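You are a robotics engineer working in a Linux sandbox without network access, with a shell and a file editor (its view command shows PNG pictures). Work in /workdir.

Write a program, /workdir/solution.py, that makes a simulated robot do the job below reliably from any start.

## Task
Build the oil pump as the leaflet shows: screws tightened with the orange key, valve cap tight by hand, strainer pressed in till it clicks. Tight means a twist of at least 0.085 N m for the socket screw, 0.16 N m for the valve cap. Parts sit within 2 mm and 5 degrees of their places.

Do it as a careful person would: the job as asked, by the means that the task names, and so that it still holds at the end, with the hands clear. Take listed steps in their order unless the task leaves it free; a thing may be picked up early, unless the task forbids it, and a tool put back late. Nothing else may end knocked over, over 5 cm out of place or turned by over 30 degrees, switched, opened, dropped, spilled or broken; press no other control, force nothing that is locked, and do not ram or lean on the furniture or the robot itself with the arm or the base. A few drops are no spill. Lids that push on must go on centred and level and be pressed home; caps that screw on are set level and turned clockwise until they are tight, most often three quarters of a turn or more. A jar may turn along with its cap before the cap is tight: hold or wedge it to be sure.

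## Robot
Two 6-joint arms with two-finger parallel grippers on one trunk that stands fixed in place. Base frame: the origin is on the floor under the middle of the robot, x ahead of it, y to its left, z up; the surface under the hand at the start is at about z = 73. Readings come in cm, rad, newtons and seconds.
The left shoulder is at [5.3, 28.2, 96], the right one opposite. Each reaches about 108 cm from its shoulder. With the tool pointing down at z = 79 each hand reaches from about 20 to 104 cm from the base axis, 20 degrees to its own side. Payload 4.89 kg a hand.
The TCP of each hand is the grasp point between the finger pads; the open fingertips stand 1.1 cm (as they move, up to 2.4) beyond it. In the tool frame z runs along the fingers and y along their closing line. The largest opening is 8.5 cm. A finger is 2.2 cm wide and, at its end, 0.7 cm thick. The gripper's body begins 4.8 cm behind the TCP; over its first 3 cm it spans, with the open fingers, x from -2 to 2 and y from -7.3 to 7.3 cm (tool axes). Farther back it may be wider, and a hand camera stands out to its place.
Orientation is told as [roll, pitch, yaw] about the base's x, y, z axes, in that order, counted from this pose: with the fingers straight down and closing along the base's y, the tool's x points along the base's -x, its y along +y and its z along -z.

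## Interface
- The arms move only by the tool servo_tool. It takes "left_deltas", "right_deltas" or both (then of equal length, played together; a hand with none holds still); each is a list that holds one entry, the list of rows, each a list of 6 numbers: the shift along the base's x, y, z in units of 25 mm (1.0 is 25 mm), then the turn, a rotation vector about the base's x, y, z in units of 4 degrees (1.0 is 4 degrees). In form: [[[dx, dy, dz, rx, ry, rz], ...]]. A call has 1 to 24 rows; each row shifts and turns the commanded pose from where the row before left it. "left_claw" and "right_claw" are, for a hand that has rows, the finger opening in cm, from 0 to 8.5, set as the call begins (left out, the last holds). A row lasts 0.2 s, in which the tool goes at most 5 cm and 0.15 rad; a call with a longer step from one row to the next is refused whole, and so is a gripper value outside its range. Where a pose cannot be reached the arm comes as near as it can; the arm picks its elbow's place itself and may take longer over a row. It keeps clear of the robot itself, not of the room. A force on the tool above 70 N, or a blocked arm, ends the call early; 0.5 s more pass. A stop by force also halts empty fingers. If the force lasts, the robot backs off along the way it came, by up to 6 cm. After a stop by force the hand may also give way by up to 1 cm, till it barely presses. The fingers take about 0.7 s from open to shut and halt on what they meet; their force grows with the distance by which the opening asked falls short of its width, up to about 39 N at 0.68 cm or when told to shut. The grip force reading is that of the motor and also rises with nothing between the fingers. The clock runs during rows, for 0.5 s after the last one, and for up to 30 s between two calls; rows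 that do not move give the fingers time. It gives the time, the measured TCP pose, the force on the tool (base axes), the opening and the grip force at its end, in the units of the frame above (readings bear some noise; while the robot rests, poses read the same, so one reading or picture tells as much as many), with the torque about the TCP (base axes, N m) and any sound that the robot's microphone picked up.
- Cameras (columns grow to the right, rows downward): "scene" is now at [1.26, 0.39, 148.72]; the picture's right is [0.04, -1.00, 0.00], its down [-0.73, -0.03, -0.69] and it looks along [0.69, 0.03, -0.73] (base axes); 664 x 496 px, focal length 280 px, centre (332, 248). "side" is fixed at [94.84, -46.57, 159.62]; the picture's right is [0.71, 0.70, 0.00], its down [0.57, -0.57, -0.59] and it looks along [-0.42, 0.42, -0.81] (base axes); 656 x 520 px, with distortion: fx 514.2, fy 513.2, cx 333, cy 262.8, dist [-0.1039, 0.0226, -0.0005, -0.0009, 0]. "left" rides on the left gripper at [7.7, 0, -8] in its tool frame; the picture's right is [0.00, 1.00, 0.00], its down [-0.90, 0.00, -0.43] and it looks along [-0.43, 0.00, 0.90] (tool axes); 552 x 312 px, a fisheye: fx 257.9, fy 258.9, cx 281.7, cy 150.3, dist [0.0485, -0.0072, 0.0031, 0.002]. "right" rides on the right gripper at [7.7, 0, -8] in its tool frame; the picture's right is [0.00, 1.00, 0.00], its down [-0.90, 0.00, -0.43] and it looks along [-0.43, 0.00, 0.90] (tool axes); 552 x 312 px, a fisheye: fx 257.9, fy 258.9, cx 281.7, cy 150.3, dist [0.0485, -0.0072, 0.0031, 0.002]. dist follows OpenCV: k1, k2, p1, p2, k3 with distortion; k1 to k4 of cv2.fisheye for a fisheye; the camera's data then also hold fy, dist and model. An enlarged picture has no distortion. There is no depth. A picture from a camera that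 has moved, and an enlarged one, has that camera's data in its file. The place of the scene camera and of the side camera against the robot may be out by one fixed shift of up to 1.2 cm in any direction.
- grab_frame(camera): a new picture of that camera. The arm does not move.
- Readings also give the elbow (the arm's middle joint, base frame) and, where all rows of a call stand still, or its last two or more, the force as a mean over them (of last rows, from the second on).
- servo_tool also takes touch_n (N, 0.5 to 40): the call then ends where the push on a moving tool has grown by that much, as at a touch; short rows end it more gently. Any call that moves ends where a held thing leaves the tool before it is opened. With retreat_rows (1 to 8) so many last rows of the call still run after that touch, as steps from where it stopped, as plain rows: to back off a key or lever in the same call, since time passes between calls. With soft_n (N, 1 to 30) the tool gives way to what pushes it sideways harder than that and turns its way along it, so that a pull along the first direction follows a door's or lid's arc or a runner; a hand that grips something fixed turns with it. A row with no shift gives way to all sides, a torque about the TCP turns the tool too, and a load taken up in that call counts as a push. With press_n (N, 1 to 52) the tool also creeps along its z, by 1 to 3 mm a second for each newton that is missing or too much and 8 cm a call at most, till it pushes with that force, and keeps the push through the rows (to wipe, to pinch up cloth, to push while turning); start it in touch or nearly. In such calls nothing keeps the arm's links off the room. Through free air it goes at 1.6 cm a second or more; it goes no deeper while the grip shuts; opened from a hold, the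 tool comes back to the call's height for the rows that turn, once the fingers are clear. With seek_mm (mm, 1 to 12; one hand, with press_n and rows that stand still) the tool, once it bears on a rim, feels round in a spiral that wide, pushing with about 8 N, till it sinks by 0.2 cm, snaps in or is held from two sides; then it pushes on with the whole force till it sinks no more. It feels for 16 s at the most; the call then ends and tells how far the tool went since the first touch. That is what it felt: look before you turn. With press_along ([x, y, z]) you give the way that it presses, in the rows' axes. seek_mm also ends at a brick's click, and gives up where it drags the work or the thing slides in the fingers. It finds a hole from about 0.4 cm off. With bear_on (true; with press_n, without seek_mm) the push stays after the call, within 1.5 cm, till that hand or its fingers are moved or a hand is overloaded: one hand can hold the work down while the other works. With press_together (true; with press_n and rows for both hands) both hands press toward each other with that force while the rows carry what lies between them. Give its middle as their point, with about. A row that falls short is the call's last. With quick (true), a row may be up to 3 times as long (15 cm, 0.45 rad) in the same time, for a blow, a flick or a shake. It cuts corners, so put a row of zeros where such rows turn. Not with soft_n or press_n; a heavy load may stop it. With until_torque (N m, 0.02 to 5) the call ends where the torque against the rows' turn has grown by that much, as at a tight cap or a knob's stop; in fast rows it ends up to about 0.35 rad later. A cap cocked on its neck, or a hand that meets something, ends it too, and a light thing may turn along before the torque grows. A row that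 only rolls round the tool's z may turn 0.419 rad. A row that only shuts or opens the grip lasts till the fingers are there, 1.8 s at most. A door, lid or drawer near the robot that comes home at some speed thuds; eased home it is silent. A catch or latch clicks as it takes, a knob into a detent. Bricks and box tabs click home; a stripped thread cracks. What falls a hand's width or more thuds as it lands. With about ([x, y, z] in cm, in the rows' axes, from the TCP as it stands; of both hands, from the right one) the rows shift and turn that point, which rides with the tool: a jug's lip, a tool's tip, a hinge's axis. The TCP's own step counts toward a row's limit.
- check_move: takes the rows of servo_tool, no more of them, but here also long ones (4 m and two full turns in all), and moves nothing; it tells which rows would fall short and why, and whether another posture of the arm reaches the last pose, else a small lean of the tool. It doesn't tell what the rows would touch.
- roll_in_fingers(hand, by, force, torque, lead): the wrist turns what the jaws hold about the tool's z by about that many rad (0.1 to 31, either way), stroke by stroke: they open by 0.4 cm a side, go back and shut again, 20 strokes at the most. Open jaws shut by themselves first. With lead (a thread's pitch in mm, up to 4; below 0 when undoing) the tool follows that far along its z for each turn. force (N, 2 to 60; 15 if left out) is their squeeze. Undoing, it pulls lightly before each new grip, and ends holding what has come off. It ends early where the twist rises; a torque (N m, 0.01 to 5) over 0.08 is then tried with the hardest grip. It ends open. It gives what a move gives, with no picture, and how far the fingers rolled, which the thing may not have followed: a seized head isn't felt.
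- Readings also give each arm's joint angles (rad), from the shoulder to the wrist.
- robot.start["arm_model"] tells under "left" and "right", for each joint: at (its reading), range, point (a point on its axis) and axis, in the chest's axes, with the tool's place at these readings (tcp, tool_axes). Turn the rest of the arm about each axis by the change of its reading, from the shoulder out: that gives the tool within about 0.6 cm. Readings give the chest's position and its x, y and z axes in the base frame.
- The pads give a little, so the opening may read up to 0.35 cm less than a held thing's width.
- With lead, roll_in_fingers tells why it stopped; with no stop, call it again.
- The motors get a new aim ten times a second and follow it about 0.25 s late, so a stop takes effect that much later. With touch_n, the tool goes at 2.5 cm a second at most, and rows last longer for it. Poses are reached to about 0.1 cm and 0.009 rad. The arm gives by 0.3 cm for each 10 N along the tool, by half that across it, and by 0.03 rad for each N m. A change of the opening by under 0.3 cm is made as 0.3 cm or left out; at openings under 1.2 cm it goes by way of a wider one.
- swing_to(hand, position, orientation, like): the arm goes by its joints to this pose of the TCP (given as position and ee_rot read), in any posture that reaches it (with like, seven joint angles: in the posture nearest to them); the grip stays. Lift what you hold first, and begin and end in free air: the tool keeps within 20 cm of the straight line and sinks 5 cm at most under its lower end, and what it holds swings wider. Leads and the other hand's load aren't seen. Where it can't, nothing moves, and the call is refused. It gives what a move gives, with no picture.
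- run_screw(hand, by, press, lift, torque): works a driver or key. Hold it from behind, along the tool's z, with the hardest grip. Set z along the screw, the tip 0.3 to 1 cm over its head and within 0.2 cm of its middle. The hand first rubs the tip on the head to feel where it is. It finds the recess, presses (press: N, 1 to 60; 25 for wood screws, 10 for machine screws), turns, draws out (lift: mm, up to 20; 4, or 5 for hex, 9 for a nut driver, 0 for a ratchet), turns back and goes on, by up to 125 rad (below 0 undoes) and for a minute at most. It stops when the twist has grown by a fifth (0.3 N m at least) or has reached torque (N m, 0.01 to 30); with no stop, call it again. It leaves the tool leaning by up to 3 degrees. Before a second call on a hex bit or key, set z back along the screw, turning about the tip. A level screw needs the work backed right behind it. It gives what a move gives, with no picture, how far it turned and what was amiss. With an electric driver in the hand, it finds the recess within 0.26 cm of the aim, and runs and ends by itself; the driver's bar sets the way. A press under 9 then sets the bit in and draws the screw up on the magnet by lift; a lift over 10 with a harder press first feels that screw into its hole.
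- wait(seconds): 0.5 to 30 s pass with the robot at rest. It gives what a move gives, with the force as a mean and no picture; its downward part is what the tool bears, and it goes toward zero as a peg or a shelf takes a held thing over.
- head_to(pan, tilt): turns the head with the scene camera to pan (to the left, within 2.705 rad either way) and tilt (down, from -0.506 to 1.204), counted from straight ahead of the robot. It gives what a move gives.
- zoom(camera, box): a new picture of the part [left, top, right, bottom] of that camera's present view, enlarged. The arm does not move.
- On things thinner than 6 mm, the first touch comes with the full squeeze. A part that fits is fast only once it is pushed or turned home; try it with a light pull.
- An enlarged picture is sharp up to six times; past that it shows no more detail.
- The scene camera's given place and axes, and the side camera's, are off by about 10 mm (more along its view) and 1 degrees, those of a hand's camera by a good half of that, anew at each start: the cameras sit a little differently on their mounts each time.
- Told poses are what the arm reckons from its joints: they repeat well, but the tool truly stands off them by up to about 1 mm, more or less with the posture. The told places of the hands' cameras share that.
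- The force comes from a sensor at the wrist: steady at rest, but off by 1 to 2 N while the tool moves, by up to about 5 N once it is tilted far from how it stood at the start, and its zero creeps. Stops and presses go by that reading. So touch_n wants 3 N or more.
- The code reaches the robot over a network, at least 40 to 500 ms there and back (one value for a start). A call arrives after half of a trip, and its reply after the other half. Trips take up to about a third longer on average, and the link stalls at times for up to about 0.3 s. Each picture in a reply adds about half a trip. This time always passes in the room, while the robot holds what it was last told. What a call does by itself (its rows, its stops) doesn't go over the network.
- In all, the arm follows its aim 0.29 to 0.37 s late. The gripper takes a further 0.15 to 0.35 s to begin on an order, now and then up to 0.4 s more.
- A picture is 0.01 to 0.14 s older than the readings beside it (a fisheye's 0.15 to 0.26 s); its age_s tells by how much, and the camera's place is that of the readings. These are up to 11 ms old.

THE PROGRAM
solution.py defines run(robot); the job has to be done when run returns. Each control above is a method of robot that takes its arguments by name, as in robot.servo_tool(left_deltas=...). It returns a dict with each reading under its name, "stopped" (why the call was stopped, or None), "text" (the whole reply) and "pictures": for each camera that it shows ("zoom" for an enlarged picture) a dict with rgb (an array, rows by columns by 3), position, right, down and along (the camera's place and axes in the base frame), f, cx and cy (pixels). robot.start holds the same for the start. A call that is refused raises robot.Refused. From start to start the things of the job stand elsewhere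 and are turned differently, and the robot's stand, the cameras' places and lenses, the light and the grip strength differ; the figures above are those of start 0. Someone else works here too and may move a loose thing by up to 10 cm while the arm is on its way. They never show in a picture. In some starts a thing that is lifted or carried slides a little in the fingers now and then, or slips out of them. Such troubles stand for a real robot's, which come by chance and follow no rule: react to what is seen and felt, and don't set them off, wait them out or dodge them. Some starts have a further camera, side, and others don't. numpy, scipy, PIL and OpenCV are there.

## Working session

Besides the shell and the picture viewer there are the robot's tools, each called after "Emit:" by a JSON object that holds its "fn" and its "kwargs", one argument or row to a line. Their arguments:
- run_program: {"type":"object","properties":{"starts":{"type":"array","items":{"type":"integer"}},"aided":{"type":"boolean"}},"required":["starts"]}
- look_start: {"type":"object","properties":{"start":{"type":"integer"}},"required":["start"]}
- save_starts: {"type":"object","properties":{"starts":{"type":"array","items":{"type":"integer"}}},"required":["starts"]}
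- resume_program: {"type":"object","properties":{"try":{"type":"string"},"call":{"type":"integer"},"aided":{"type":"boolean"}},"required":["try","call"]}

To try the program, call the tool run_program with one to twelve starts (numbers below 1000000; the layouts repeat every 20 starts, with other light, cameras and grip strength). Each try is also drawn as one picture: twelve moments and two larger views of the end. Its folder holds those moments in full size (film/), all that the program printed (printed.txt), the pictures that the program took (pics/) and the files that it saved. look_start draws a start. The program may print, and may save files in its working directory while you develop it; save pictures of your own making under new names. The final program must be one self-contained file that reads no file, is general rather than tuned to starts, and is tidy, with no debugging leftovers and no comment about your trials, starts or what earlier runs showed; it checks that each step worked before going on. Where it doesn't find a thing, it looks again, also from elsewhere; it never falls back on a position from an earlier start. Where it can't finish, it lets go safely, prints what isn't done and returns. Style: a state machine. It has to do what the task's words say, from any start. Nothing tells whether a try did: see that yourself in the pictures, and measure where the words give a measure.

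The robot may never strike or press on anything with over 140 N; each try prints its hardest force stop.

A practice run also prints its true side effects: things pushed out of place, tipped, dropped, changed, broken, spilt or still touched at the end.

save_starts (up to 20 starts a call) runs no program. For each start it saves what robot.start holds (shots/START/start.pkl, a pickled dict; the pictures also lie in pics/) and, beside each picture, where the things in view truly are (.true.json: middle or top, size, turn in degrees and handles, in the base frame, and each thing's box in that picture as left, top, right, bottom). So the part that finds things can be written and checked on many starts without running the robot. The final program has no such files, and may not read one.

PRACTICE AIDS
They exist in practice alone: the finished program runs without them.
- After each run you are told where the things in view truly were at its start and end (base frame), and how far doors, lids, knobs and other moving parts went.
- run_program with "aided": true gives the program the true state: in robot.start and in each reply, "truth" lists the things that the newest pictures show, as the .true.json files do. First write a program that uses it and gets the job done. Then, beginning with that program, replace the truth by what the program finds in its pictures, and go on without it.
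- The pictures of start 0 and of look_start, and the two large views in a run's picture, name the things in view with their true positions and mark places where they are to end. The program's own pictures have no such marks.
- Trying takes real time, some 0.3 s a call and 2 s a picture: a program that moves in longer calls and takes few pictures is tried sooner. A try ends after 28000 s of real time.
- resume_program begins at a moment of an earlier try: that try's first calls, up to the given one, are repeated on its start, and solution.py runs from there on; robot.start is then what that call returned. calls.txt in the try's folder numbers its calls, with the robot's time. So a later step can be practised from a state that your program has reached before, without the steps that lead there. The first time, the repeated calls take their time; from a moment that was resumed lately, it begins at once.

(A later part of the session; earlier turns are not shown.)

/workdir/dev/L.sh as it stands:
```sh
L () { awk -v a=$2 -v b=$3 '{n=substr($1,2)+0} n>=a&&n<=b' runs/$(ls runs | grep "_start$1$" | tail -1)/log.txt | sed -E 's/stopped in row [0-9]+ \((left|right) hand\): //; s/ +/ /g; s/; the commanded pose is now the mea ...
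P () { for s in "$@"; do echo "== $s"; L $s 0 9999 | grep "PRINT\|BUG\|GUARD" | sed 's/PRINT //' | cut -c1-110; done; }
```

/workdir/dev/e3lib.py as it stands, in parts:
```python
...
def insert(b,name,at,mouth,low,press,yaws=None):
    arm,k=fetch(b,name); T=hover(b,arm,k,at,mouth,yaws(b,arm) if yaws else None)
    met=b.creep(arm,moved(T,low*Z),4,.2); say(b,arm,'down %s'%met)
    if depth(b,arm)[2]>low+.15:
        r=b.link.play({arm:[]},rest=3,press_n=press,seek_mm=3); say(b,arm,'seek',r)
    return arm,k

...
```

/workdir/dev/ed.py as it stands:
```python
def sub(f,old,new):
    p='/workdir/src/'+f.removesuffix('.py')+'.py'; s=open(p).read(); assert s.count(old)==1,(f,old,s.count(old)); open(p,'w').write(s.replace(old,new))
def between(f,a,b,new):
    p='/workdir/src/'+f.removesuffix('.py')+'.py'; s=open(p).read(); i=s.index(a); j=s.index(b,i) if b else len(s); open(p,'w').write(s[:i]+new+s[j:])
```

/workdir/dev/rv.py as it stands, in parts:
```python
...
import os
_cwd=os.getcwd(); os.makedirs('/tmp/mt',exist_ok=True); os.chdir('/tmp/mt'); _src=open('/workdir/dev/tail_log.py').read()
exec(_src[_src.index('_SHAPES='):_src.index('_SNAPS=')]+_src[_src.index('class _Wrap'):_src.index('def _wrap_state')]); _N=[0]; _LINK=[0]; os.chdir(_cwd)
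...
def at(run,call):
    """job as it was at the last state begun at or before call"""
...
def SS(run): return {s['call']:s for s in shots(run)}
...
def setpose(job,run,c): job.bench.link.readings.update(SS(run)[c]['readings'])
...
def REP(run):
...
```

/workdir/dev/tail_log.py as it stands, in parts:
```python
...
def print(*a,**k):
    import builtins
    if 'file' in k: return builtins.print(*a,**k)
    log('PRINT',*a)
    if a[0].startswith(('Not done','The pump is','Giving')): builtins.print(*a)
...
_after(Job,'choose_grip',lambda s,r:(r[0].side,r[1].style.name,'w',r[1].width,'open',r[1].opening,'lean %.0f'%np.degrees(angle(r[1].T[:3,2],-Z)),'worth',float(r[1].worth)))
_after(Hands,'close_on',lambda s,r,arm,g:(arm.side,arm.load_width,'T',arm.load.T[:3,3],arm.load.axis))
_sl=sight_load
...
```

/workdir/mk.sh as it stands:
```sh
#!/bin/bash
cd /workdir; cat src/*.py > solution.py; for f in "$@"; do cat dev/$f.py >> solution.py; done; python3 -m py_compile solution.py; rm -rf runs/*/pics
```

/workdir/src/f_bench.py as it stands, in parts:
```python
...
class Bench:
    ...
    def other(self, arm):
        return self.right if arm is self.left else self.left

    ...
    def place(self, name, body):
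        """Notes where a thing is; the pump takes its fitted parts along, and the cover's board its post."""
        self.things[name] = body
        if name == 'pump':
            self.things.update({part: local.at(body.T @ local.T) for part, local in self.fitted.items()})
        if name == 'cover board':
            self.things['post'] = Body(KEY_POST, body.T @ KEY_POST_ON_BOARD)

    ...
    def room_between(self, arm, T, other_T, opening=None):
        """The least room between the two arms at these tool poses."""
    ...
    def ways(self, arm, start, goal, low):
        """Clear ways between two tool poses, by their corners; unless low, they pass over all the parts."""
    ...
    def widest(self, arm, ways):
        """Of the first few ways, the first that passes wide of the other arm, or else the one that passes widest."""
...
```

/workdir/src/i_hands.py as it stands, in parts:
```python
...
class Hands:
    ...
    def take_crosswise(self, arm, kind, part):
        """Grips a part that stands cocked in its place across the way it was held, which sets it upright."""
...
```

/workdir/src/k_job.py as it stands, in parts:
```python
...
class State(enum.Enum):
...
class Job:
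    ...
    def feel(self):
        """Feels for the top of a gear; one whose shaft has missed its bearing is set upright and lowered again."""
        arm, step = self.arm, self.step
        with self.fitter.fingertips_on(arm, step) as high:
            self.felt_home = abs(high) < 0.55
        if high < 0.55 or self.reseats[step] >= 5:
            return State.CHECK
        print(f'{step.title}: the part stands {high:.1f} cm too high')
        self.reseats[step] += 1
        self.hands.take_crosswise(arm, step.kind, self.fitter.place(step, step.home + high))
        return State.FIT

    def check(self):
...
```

```bash
cd /workdir; source dev/L.sh; W=170; for s in 225 230 224; do echo == $s; L $s 78 400 | grep -v "spot \|look_at"; done
```

```text
== 225
[78 123] take_stock cover 2[69.9 -8.5 75.1] pin 3[ 51.1 -20.1 75.1] screw 4[ 56.4 -27.3 73.5] screw 5[ 52.2 -14.1 74.4] pin 6[ 50.2 -26.6 74.2] screw 7[ 59.3 -18.7 74.3]
[78 123] take_stock cap 8[70.4 42.6 75.3] strainer 9[56.2 52.9 75.1] short gear 10[63.2 36.2 76. ] long gear 11[68.5 51.2 77.1] spring 12[47.7 35.8 74.8] plunger 13[56.1 
[78 123] ## long gear FIND cpu 39
[84 158] examine long gear 11 0.91 [68.52 51.24 77.1 ] ax[0. 0. 1.] 2
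[84 158] ## long gear PICK cpu 42
[84 158] choose_grip left TOP w 1.20 open 2.40 lean 0 worth 0.00
[90 171] close_on log error TypeError('<lambda>() takes 4 positional arguments but 5 were given')
[91 174] ## long gear OFFER l cpu 42
[97 182] ## long gear MEASURE l cpu 43
[101 190] watcher sees base [-0.05 -0.22]
[104 196] sight_load 0.83 [-0.13 -0.01 0.38] 0deg
[104 196] measure [0.03 0. 7.15] [-0. 0.01 -1. ]
[104 196] ## long gear OFFER l cpu 46
[111 207] ## long gear FIT l cpu 46
[112 211] < servo l {'touch_n': 4} [57.01, 15.1, 83.62] [0.0, 0.0, -0.1] touch
[113 213] < servo l {'touch_n': 4} [57.02, 15.1, 83.62] [-0.2, -0.2, 0.1] touch
[113 213] sinks False [-0.08 -0.01 1.66]
[116 218] < servo l {'touch_n': 4} [57.03, 15.08, 83.63] [0.0, 0.0, 0.2] touch
[117 220] < servo l {'touch_n': 4} [57.04, 15.08, 83.63] [0.2, 0.1, 0.1] touch
[117 220] sinks False [-0.07 0.01 1.67]
[120 226] < servo l {'touch_n': 4} [57.04, 15.07, 83.61] [-0.2, -0.3, 0.2] touch
[121 228] < servo l {'touch_n': 4} [57.04, 15.07, 83.61] [-0.1, -0.1, 0.2] touch
[121 228] sinks False [-0.03 0.02 1.65]
[124 237] < servo l {'touch_n': 4} [57.05, 15.02, 81.99] [0.3, -0.3, 0.5] touch
[125 238] < servo l {'touch_n': 4} [57.01, 15.03, 81.99] [0.1, -0.4, 0.4] touch
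[125 238] sinks True [-0.01 0. 0.03]
[128 245] < servo l {'touch_n': 4} [57.95, 14.87, 82.85] [0.3, 0.0, 0.5] touch
[129 246] < servo l {'touch_n': 4} [57.95, 14.87, 82.85] [0.2, 0.1, 0.0] touch
[129 246] COCKED [-0.05 -0.28 0.98] [ 0.17 -0.03 0.98]
[130 248] < servo l {'press_n': 6} [57.96, 14.87, 82.84] [-0.7, 0.7, 5.3] 
[132 252] ## long gear FEEL cpu 47
[135 258] < servo l {'touch_n': 4} [57.16, 15.01, 84.8] [0.3, 0.1, 1.0] touch
[136 260] < servo l {'touch_n': 4} [57.17, 15.0, 84.8] [0.0, 0.3, 0.7] touch
[136 260] FELT 1.10
[138 264] PRINT long gear: the part stands 1.1 cm too high
[142 274] close_on left 1.19 T [ 0.05 -0. 6.62] [ 0. 0. -1.]
[142 274] ## long gear FIT l cpu 47
[143 276] < servo l {'touch_n': 4} [57.04, 14.99, 82.33] [-0.3, 0.0, 0.3] touch
[144 278] < servo l {'touch_n': 4} [57.03, 14.98, 82.33] [-0.3, 0.1, 0.8] touch
[144 278] sinks True [ 0.02 -0.04 0.85]
[145 280] < servo l {'press_n': 6} [57.04, 15.0, 82.33] [-2.2, -1.9, 7.0] 
[147 284] ## long gear FEEL cpu 47
[150 291] < servo l {'touch_n': 4} [57.09, 15.01, 83.79] [-0.3, 0.1, 0.4] touch
[151 293] < servo l {'touch_n': 4} [57.09, 15.01, 83.79] [-0.1, 0.0, 0.4] touch
[151 293] FELT 0.09
[153 297] ## long gear CHECK cpu 47
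[155 297] inspect 1 0.80 [-0.01 0.01 -0.11]
[155 297] ## short gear FIND cpu 47
[161 308] examine short gear 10 0.98 [63.21 36.24 76. ] ax[-0. 0. 1.] 0
[161 308] ## short gear PICK cpu 50
[161 308] choose_grip left TOP w 1.20 open 2.40 lean 0 worth 0.00
[167 322] close_on log error TypeError('<lambda>() takes 4 positional arguments but 5 were given')
[168 324] ## short gear OFFER l cpu 50
[175 335] ## short gear FIT l cpu 51
[176 340] < servo l {'touch_n': 4} [56.95, 12.01, 81.87] [0.2, 0.1, 0.1] touch
[177 341] < servo l {'touch_n': 4} [56.96, 12.0, 81.86] [0.0, 0.4, 0.0] touch
[177 341] sinks False [ 0.02 -0.02 1.71]
[180 347] < servo l {'touch_n': 4} [57.01, 12.01, 81.68] [-0.3, -0.2, 0.1] touch
[181 349] < servo l {'touch_n': 4} [57.02, 12.01, 81.68] [0.2, -0.6, 0.3] touch
[181 349] sinks False [-0.01 0.09 1.53]
[184 355] < servo l {'touch_n': 4} [57.08, 12.0, 81.58] [0.0, -0.2, 0.2] touch
[185 358] < servo l {'touch_n': 4} [57.03, 12.08, 81.25] [0.6, 0.1, 0.2] touch
[186 359] < servo l {'touch_n': 4} [57.03, 12.07, 81.25] [0.3, 0.2, 0.0] touch
[186 359] sinks True [-0.04 0.04 1.1 ]
[189 364] < servo l {'touch_n': 4} [57.64, 12.04, 81.24] [-0.1, -0.7, -1.4] touch
[190 365] < servo l {'touch_n': 4} [57.65, 12.06, 81.25] [-0.2, 0.1, -0.1] touch
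[190 365] COCKED [ 0.06 -0.23 1.18] [0.17 0.02 0.98]
[191 367] < servo l {'press_n': 6} [57.65, 12.06, 81.15] [-1.0, -2.9, 4.6] 
[193 371] ## short gear FEEL cpu 51
[196 378] < servo l {'touch_n': 4} [57.12, 12.03, 82.6] [0.1, 0.2, 0.7] touch
[197 379] < servo l {'touch_n': 4} [57.09, 12.01, 82.6] [-0.2, 0.2, 0.4] touch
[197 379] FELT 1.09
[199 384] PRINT short gear: the part stands 1.1 cm too high
[203 394] close_on left 1.19 T [ 0. -0. 5.34] [ 0. 0. -1.]
[203 394] ## short gear FIT l cpu 52
[204 396] < servo l {'touch_n': 4} [57.03, 11.95, 81.3] [0.1, 0.1, 0.2] touch
[205 397] < servo l {'touch_n': 4} [57.03, 11.95, 81.3] [-0.4, 0.0, 0.5] touch
[205 397] sinks True [0.02 0.01 1.09]
[206 399] < servo l {'press_n': 6} [57.03, 11.95, 81.29] [-1.5, 0.6, 5.1] 
[208 403] ## short gear FEEL cpu 52
[211 410] < servo l {'touch_n': 4} [57.02, 11.95, 82.57] [-0.3, 0.5, 1.5] touch
[212 411] < servo l {'touch_n': 4} [57.02, 11.94, 82.57] [-0.2, 0.5, 1.3] touch
[212 411] FELT 1.06
[214 415] PRINT short gear: the part stands 1.1 cm too high
[218 426] close_on left 1.19 T [ 0.02 -0. 5.31] [ 0. 0. -1.]
[218 426] ## short gear FIT l cpu 52
[219 429] < servo l {'touch_n': 4} [57.07, 12.0, 80.42] [0.0, -0.4, 0.7] touch
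[220 431] < servo l {'touch_n': 4} [57.07, 12.0, 80.41] [0.1, -0.1, 0.5] touch
[220 431] sinks True [-0.04 0.07 0.23]
[221 432] < servo l {'press_n': 6} [57.05, 12.01, 80.39] [-2.2, 0.8, 7.0] 
[223 436] ## short gear FEEL cpu 52
[226 444] < servo l {'touch_n': 4} [57.03, 11.99, 81.6] [-0.2, 0.0, 1.1] touch
[227 445] < servo l {'touch_n': 4} [57.03, 11.99, 81.6] [-0.4, 0.1, 0.6] touch
[227 445] FELT 0.09
[229 450] ## short gear CHECK cpu 52
[231 450] inspect 1 1.02 [-0. -0.02 0.2 ]
[231 450] GUARD until
[231 450] PRINT Not done: guard at short gear BEGIN_STEP
[231 450] peak MB 268 cpu 52.22 wall 366.02
== 230
[80 104] take_stock cover 2[ 71. -19.3 75.1] pin 3[73.2 -7.2 74.2] pin 4[ 56.5 -31.4 75.1] screw 5[ 56.4 -19.5 74.3] screw 6[ 63.6 -32.9 74.3] screw 7[ 55.8 -25.9 74.3]
[80 104] take_stock strainer 8[72.2 39.4 76. ] short gear 9[55.1 40.4 76. ] cap 10[75.8 33. 75.3] long gear 11[53.5 30.5 76.2] spring 12[71.9 28.1 75.8] plunger 13[77.6 2
[80 104] ## long gear FIND cpu 44
[86 140] examine long gear 11 0.98 [53.52 30.49 76.2 ] ax[0. 0. 1.] 0
[86 140] ## long gear PICK cpu 47
[86 140] choose_grip left TOP w 1.20 open 2.40 lean 0 worth 0.00
[92 152] close_on log error TypeError('<lambda>() takes 4 positional arguments but 5 were given')
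[93 154] ## long gear OFFER l cpu 47
[100 162] ## long gear FIT l cpu 48
[102 171] < servo l {'touch_n': 4} [56.76, 4.97, 81.61] [-0.2, 0.4, 0.6] touch
[103 172] < servo l {'touch_n': 4} [56.75, 4.97, 81.61] [0.2, 0.1, 0.9] touch
[103 172] sinks True [ 0.01 -0.02 0.07]
[106 178] < servo l {'touch_n': 4} [57.52, 4.67, 82.48] [-1.0, 0.3, 0.3] touch
[107 179] < servo l {'touch_n': 4} [57.52, 4.67, 82.48] [-1.1, 0.7, 0.9] touch
[107 179] COCKED [ 0.01 -0.29 1.02] [ 0.16 -0.06 0.99]
[108 180] < servo l {'press_n': 6} [57.52, 4.67, 82.48] [-1.8, 1.1, 5.0] 
[110 184] ## long gear FEEL cpu 48
[113 190] < servo l {'touch_n': 4} [56.84, 4.9, 84.8] [-0.3, -0.2, 1.1] touch
[114 192] < servo l {'touch_n': 4} [56.85, 4.9, 84.8] [-0.9, 0.1, 1.3] touch
[114 192] FELT 1.01
[116 195] PRINT long gear: the part stands 1.0 cm too high
[120 205] close_on left 1.20 T [-0.07 -0. 6.64] [ 0. 0. -1.]
[120 205] ## long gear FIT l cpu 48
[121 206] < servo l {'touch_n': 4} [56.75, 4.92, 82.55] [-0.2, 0.5, 1.3] touch
[122 207] < servo l {'touch_n': 4} [56.75, 4.92, 82.55] [-0.4, 0.4, 1.8] touch
[122 207] sinks True [ 0.01 -0.01 0.96]
[123 209] < servo l {'press_n': 6} [56.75, 4.93, 82.55] [-1.3, 1.2, 5.6] 
[125 213] ## long gear FEEL cpu 49
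[128 220] < servo l {'touch_n': 4} [56.78, 4.94, 83.79] [-0.5, 0.5, 2.0] touch
[129 221] < servo l {'touch_n': 4} [56.77, 4.94, 83.79] [-0.9, 0.6, 1.5] touch
[129 221] FELT -0.00
[131 226] ## long gear CHECK cpu 49
[133 226] inspect 1 0.71 [ 0.02 0.02 -0.04]
[133 226] ## short gear FIND cpu 49
[139 234] examine short gear 9 0.98 [55.05 40.46 76. ] ax[-0. 0. 1.] 2
[139 234] ## short gear PICK cpu 52
[139 234] choose_grip left TOP w 1.20 open 2.40 lean 0 worth 0.00
[145 246] close_on log error TypeError('<lambda>() takes 4 positional arguments but 5 were given')
[146 248] ## short gear OFFER l cpu 52
[153 258] ## short gear FIT l cpu 53
[155 266] < servo l {'touch_n': 4} [55.65, 2.12, 80.31] [0.0, -0.1, 1.2] touch
[156 267] < servo l {'touch_n': 4} [55.65, 2.13, 80.31] [0.1, 0.3, 0.6] touch
[156 267] sinks True [0.04 0.03 0.08]
[159 272] < servo l {'touch_n': 4} [56.24, 2.08, 81.17] [-0.7, 0.3, 0.8] touch
[160 274] < servo l {'touch_n': 4} [56.24, 2.08, 81.17] [-0.8, 0.5, 0.4] touch
[160 274] COCKED [ 0.09 -0.27 1.01] [ 0.16 -0.03 0.99]
[161 275] < servo l {'press_n': 6} [56.24, 2.07, 81.16] [-1.5, 1.1, 5.0] 
[163 279] ## short gear FEEL cpu 53
[166 285] < servo l {'touch_n': 4} [55.61, 2.18, 82.59] [-0.3, 0.1, 1.7] touch
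[167 286] < servo l {'touch_n': 4} [55.61, 2.18, 82.59] [0.1, 0.1, 1.6] touch
[167 286] FELT 0.99
[169 291] PRINT short gear: the part stands 1.0 cm too high
[173 301] close_on left 1.20 T [ 0.04 -0. 5.33] [ 0. 0. -1.]
[173 301] ## short gear FIT l cpu 53
[174 302] < servo l {'touch_n': 4} [55.65, 2.24, 81.28] [-0.2, -0.2, 0.9] touch
[175 304] < servo l {'touch_n': 4} [55.66, 2.24, 81.28] [-0.5, 0.2, 1.0] touch
[175 304] sinks True [-0.01 -0.01 0.99]
[176 305] < servo l {'press_n': 6} [55.65, 2.24, 81.28] [0.7, 0.7, 4.5] 
[178 309] ## short gear FEEL cpu 53
[181 315] < servo l {'touch_n': 4} [55.68, 2.11, 82.54] [-0.8, 0.7, 1.4] touch
[182 316] < servo l {'touch_n': 4} [55.68, 2.11, 82.54] [-0.9, 0.6, 1.1] touch
[182 316] FELT 0.94
[184 320] PRINT short gear: the part stands 0.9 cm too high
[188 330] close_on left 1.20 T [-0.01 -0. 5.29] [ 0. 0. -1.]
[188 330] ## short gear FIT l cpu 53
[189 332] < servo l {'touch_n': 4} [55.67, 2.14, 80.53] [-0.3, -0.1, 1.1] touch
[190 334] < servo l {'touch_n': 4} [55.67, 2.14, 80.53] [0.1, 0.1, 0.7] touch
[190 334] sinks True [0.04 0.05 0.28]
[191 335] < servo l {'press_n': 6} [55.67, 2.16, 80.51] [-1.8, 1.4, 6.9] 
[193 339] ## short gear FEEL cpu 53
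[196 346] < servo l {'touch_n': 4} [55.63, 2.16, 81.57] [0.0, 0.4, 1.4] touch
[197 347] < servo l {'touch_n': 4} [55.62, 2.16, 81.57] [0.1, 0.2, 1.4] touch
[197 347] FELT -0.03
[199 352] ## short gear CHECK cpu 53
[201 352] inspect 1 1.09 [ 0.01 -0.02 0.13]
[201 352] GUARD until
[201 352] PRINT Not done: guard at short gear BEGIN_STEP
[201 352] peak MB 268 cpu 53.70 wall 303.38
== 224
[78 115] take_stock cover 2[60.3 -9.6 74.9] pin 3[77.8 -2.8 74.2] screw 4[ 70.8 -24.7 74.4] screw 5[ 68.4 -15.3 74.3] screw 6[ 65.2 -19.8 74.3] pin 7[ 57.9 -16.6 74.2]
[78 115] take_stock strainer 8[69.2 32.6 75.9] short gear 9[66.5 48.2 75.1] cap 10[79.5 28.2 75.2] long gear 11[79.4 38.5 77.1] spring 12[73.5 47.8 73.7] plunger 13[77. 4
[78 115] ## long gear FIND cpu 50
[84 155] examine long gear 11 0.98 [79.41 38.52 77.1 ] ax[-0. -0. 1.] 3
[84 155] ## long gear PICK cpu 53
[84 155] choose_grip left TOP w 1.20 open 2.40 lean 0 worth 0.00
[90 167] close_on log error TypeError('<lambda>() takes 4 positional arguments but 5 were given')
[91 170] ## long gear OFFER l cpu 53
[98 180] ## long gear FIT l cpu 54
[100 188] < servo l {'touch_n': 4} [64.63, 7.4, 81.63] [-0.5, -0.1, 0.3] touch
[101 190] sinks True [ 0. 0. -0.08]
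[104 195] < servo l {'touch_n': 4} [65.38, 7.11, 82.5] [-1.1, -0.6, 0.9] touch
[105 197] < servo l {'touch_n': 4} [65.39, 7.11, 82.5] [-1.1, -0.2, 0.8] touch
[105 197] COCKED [ 0.27 -0.16 0.89] [ 0.16 -0.06 0.98]
[106 198] < servo l {'press_n': 6} [65.4, 7.1, 82.49] [-1.5, -0.4, 5.5] 
[108 202] ## long gear FEEL cpu 54
[111 209] < servo l {'touch_n': 4} [64.65, 7.34, 84.83] [0.0, -0.6, 0.5] touch
[112 210] < servo l {'touch_n': 4} [64.6, 7.39, 84.84] [0.0, -0.2, 0.5] touch
[112 210] FELT 0.90
[114 215] PRINT long gear: the part stands 0.9 cm too high
[118 224] close_on left 1.17 T [ 0. -0. 6.64] [ 0. 0. -1.]
[118 224] ## long gear FIT l cpu 55
[119 227] < servo l {'touch_n': 4} [64.64, 7.4, 82.07] [-0.6, 0.5, 0.5] touch
[120 228] < servo l {'touch_n': 4} [64.64, 7.4, 82.07] [-0.7, 0.3, 0.2] touch
[120 228] sinks True [0. 0.01 0.33]
[121 230] < servo l {'press_n': 6} [64.67, 7.44, 82.05] [-1.8, 1.7, 6.8] 
[123 234] ## long gear FEEL cpu 55
[126 242] < servo l {'touch_n': 4} [64.63, 7.37, 83.77] [-0.8, -0.2, 0.5] touch
[127 243] < servo l {'touch_n': 4} [64.63, 7.37, 83.77] [-0.8, -0.1, 1.2] touch
[127 243] FELT -0.17
[129 248] ## long gear CHECK cpu 55
[131 248] inspect 1 0.74 [-0.02 -0. -0.11]
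[131 248] ## short gear FIND cpu 55
[137 258] examine short gear 9 0.98 [66.52 48.16 75.1 ] ax[-0. 0. 1.] 0
[137 258] ## short gear PICK cpu 58
[137 258] choose_grip left TOP w 1.20 open 2.40 lean 0 worth 0.00
[143 271] close_on log error TypeError('<lambda>() takes 4 positional arguments but 5 were given')
[144 274] ## short gear OFFER l cpu 58
[151 283] ## short gear FIT l cpu 59
[152 288] < servo l {'touch_n': 4} [61.67, 6.93, 81.91] [0.6, 0.2, 0.7] touch
[153 290] < servo l {'touch_n': 4} [61.67, 6.92, 81.91] [0.4, 0.0, 0.9] touch
[153 290] sinks False [-0.03 -0.1 1.5 ]
[156 298] < servo l {'touch_n': 4} [61.72, 6.84, 80.32] [0.2, 0.1, 0.6] touch
[157 299] < servo l {'touch_n': 4} [61.73, 6.85, 80.32] [-0.2, -0.2, 0.7] touch
[157 299] sinks True [-0.08 -0.01 -0.09]
[160 305] < servo l {'touch_n': 4} [61.64, 7.46, 81.19] [-1.1, -1.2, 0.6] touch
[161 307] < servo l {'touch_n': 4} [61.64, 7.45, 81.19] [-1.5, -1.0, 0.7] touch
[161 307] COCKED [-0.07 0.3 0.87] [-0.03 0.17 0.99]
[162 308] < servo l {'press_n': 6} [61.64, 7.46, 81.19] [-2.4, -0.2, 4.9] 
[164 312] ## short gear FEEL cpu 59
[167 319] < servo l {'touch_n': 4} [61.64, 6.84, 82.58] [-0.9, 0.1, 1.7] touch
[168 320] < servo l {'touch_n': 4} [61.65, 6.76, 82.57] [-1.6, -0.3, 1.8] touch
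[168 320] FELT 0.83
[170 325] PRINT short gear: the part stands 0.8 cm too high
[174 334] close_on left 1.21 T [ 0. -0. 5.3] [ 0. 0. -1.]
[174 334] ## short gear FIT l cpu 59
[175 335] < servo l {'touch_n': 4} [61.67, 6.78, 81.23] [-0.1, 0.2, 0.7] touch
[176 337] < servo l {'touch_n': 4} [61.67, 6.78, 81.23] [0.0, 0.3, 1.1] touch
[176 337] sinks True [-0.01 -0.04 0.83]
[177 338] < servo l {'press_n': 6} [61.67, 6.78, 81.22] [-1.7, 1.2, 7.0] 
[179 342] ## short gear FEEL cpu 59
[182 349] < servo l {'touch_n': 4} [61.66, 6.77, 82.55] [-0.3, -0.2, 1.1] touch
[183 350] < servo l {'touch_n': 4} [61.67, 6.76, 82.55] [-0.7, -0.2, 1.4] touch
[183 350] FELT 0.81
[185 355] PRINT short gear: the part stands 0.8 cm too high
[189 364] close_on left 1.21 T [-0. -0. 5.24] [ 0. 0. -1.]
[189 364] ## short gear FIT l cpu 60
[190 367] < servo l {'touch_n': 4} [61.67, 6.78, 80.5] [0.2, -0.2, 0.9] touch
[191 368] < servo l {'touch_n': 4} [61.67, 6.78, 80.49] [0.1, 0.0, 0.9] touch
[191 368] sinks True [-0.03 -0. 0.15]
[192 370] < servo l {'press_n': 6} [61.66, 6.78, 80.47] [-1.9, 0.5, 7.2] 
[194 374] ## short gear FEEL cpu 60
[197 382] < servo l {'touch_n': 4} [61.63, 6.81, 81.58] [-0.6, -0.3, 1.6] touch
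[198 383] < servo l {'touch_n': 4} [61.63, 6.81, 81.58] [-0.4, -0.2, 1.5] touch
[198 383] FELT -0.16
[200 388] ## short gear CHECK cpu 60
[202 388] inspect 1 0.95 [-0. 0. -0.16]
[202 388] GUARD until
[202 388] PRINT Not done: guard at short gear BEGIN_STEP
[202 388] peak MB 269 cpu 59.96 wall 326.79
```

```bash
cd /workdir; export OMP_NUM_THREADS=1 OPENBLAS_NUM_THREADS=1; cat > /tmp/e3.py <<'E'
import sys; sys.path.insert(0,'/workdir/dev')
from ed import *
sub('k_job',"""        self.hands.take_crosswise(arm, step.kind, self.fitter.place(step, step.home + high))
        return State.FIT
""","""        with contextlib.suppress(Setback):
            self.hands.take_crosswise(arm, step.kind, self.fitter.place(step, step.home + high))
        return State.FIT if arm.load else State.FEEL
""")
E
python /tmp/e3.py; sed -i "s/_after(Hands,'close_on',lambda s,r,arm,g:/_after(Hands,'close_on',lambda s,r,arm,g,*a:/" dev/tail_log.py
cat > /tmp/tw.py <<'E'
import sys; sys.path.insert(0,'/workdir/dev')
from rv import *
for run in sys.argv[1:]:
    R=REP(run); S=SS(run); n=0
    cs=[c for c,s in S.items() if 'HAND_OVER' in s['tag']]
    for a,c in zip(cs,cs[1:]):
        if c-a>3 or S[a]['side']!=S[c]['side'] or n>8: continue
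        n+=1
        job=at(run,a); b=job.bench; setpose(job,run,a); arm=getattr(b,S[a]['side']); o=b.other(arm)
        start,goal=S[a]['pose'],S[c]['pose']
        def info(w):
            if not w: return None
            line=[w[0]]+[T for p,q in itertools.pairwise(w) for T in arm.between(p,q,1.5)]
            g=[b.room_between(arm,T,o.pose) for T in line]
            return 'n%d len%d gap %.1f/%.1f/%.1f'%(len(w),len(line),g[0],min(g),g[-1])
        t0=time.process_time(); old=next(b.ways(arm,start,goal,True),None); t1=time.process_time(); new=b.widest(arm,b.ways(arm,start,goal,True)); t2=time.process_time()
        print(run,a,c,info(old),'->',info(new),'%.1f %.1f'%(t1-t0,t2-t1),flush=True)
E
timeout 170 python /tmp/tw.py 021_start200 021_start206 021_start212 021_start216 021_start217
```

```text
021_start200 126 128 n2 len21 gap 3.0/3.0/3.0 -> n2 len21 gap 3.0/3.0/3.0 0.1 0.2
021_start200 128 130 n2 len11 gap 3.0/3.0/3.0 -> n2 len11 gap 3.0/3.0/3.0 0.1 0.1
021_start200 287 290 n5 len28 gap 3.0/3.0/3.0 -> n5 len28 gap 3.0/3.0/3.0 0.7 0.8
021_start200 290 292 n4 len17 gap 3.0/1.9/3.0 -> n5 len32 gap 3.0/3.0/3.0 0.2 0.7
021_start200 334 336 n2 len19 gap 3.0/1.9/3.0 -> n4 len26 gap 3.0/3.0/3.0 0.1 0.7
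021_start200 336 338 n2 len13 gap 3.0/3.0/3.0 -> n2 len13 gap 3.0/3.0/3.0 0.1 0.1
021_start200 416 418 n2 len18 gap 3.0/1.7/3.0 -> n5 len21 gap 3.0/2.9/3.0 0.1 0.7
021_start200 418 420 n2 len14 gap 3.0/3.0/3.0 -> n2 len14 gap 3.0/3.0/3.0 0.1 0.1
021_start206 348 350 n4 len20 gap 2.9/1.5/3.0 -> n4 len25 gap 2.9/2.9/3.0 0.2 0.5
021_start206 350 352 n2 len11 gap 3.0/2.7/3.0 -> n2 len11 gap 3.0/2.7/3.0 0.1 0.1
021_start206 393 395 n5 len27 gap 2.3/1.5/3.0 -> n5 len28 gap 2.3/2.3/3.0 0.6 0.9
021_start206 395 397 n4 len18 gap 3.0/1.3/3.0 -> n4 len25 gap 3.0/3.0/3.0 0.3 0.5
021_start206 439 441 n2 len17 gap 3.0/1.9/3.0 -> n4 len21 gap 3.0/3.0/3.0 0.1 0.5
021_start206 441 443 n2 len13 gap 3.0/3.0/3.0 -> n2 len13 gap 3.0/3.0/3.0 0.1 0.1
021_start206 834 836 n2 len19 gap 3.0/3.0/3.0 -> n2 len19 gap 3.0/3.0/3.0 0.1 0.2
021_start206 836 838 n2 len11 gap 3.0/3.0/3.0 -> n2 len11 gap 3.0/3.0/3.0 0.1 0.1
021_start212 288 290 n2 len20 gap 3.0/1.8/3.0 -> n4 len27 gap 3.0/3.0/3.0 0.1 0.8
021_start212 290 292 n2 len11 gap 3.0/3.0/3.0 -> n2 len11 gap 3.0/3.0/3.0 0.1 0.1
021_start212 333 335 n5 len21 gap 3.0/1.6/3.0 -> n5 len27 gap 3.0/3.0/3.0 0.3 0.6
021_start212 335 337 n2 len14 gap 3.0/3.0/3.0 -> n2 len14 gap 3.0/3.0/3.0 0.1 0.1
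021_start212 438 441 n5 len27 gap 2.9/2.8/3.0 -> n5 len27 gap 2.9/2.8/3.0 0.7 0.8
021_start212 441 443 n2 len11 gap 3.0/3.0/3.0 -> n2 len11 gap 3.0/3.0/3.0 0.1 0.1
021_start212 782 785 n5 len29 gap 3.0/3.0/3.0 -> n5 len29 gap 3.0/3.0/3.0 0.6 0.7
021_start212 785 787 n2 len14 gap 3.0/2.6/3.0 -> n2 len14 gap 3.0/2.6/3.0 0.1 0.1
021_start216 92 95 n4 len28 gap 3.0/2.3/2.7 -> n4 len28 gap 3.0/2.3/2.7 0.4 0.5
021_start216 95 97 n2 len14 gap 2.7/2.3/3.0 -> n2 len14 gap 2.7/2.3/3.0 0.1 0.1
021_start216 310 312 n5 len26 gap 3.0/1.2/2.3 -> n5 len29 gap 3.0/2.3/2.3 0.6 0.9
021_start216 312 314 n2 len12 gap 2.3/1.7/3.0 -> n4 len21 gap 2.3/2.3/3.0 0.1 0.6
021_start216 355 357 n4 len22 gap 2.9/1.6/3.0 -> n4 len26 gap 2.9/2.9/3.0 0.2 0.5
021_start216 357 359 n4 len25 gap 3.0/2.1/2.6 -> n5 len27 gap 3.0/2.6/2.6 0.3 1.7
021_start216 402 404 n2 len17 gap 3.0/1.3/3.0 -> n4 len21 gap 3.0/2.7/3.0 0.1 0.5
021_start216 404 406 n2 len13 gap 3.0/3.0/3.0 -> n2 len13 gap 3.0/3.0/3.0 0.1 0.1
021_start217 96 98 n2 len20 gap 3.0/3.0/3.0 -> n2 len20 gap 3.0/3.0/3.0 0.1 0.2
021_start217 98 100 n2 len11 gap 3.0/3.0/3.0 -> n2 len11 gap 3.0/3.0/3.0 0.1 0.1
021_start217 143 145 n2 len20 gap 3.0/3.0/3.0 -> n2 len20 gap 3.0/3.0/3.0 0.1 0.2
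021_start217 145 147 n2 len11 gap 3.0/3.0/3.0 -> n2 len11 gap 3.0/3.0/3.0 0.1 0.1
021_start217 218 221 n4 len26 gap 3.0/2.0/3.0 -> n4 len30 gap 3.0/3.0/3.0 0.3 0.6
021_start217 221 223 n2 len11 gap 3.0/1.6/3.0 -> n4 len19 gap 3.0/3.0/3.0 0.1 0.6
021_start217 319 321 n6 len28 gap 3.0/1.6/2.0 -> n6 len28 gap 3.0/1.6/2.0 0.9 1.7
021_start217 321 323 n2 len14 gap 2.0/1.4/3.0 -> n4 len23 gap 2.0/2.0/3.0 0.1 0.7
021_start217 364 366 n2 len17 gap 3.0/1.1/3.0 -> n4 len21 gap 3.0/2.5/3.0 0.2 0.5
```

```bash
cd /workdir; ./mk.sh; cp solution.py dev/solution_v23.py; rm -rf src_v23; cp -r src src_v23; md5sum solution.py; awk 'length>120' solution.py | wc -l; tail -4 solution.py; diff dev/solution_v22.py solution.py | grep -c '^[<>]'
```

```text
1c4f83527915c0e515a8490842bb8731  solution.py
0


def run(robot):
    Job(robot).run()
108
```

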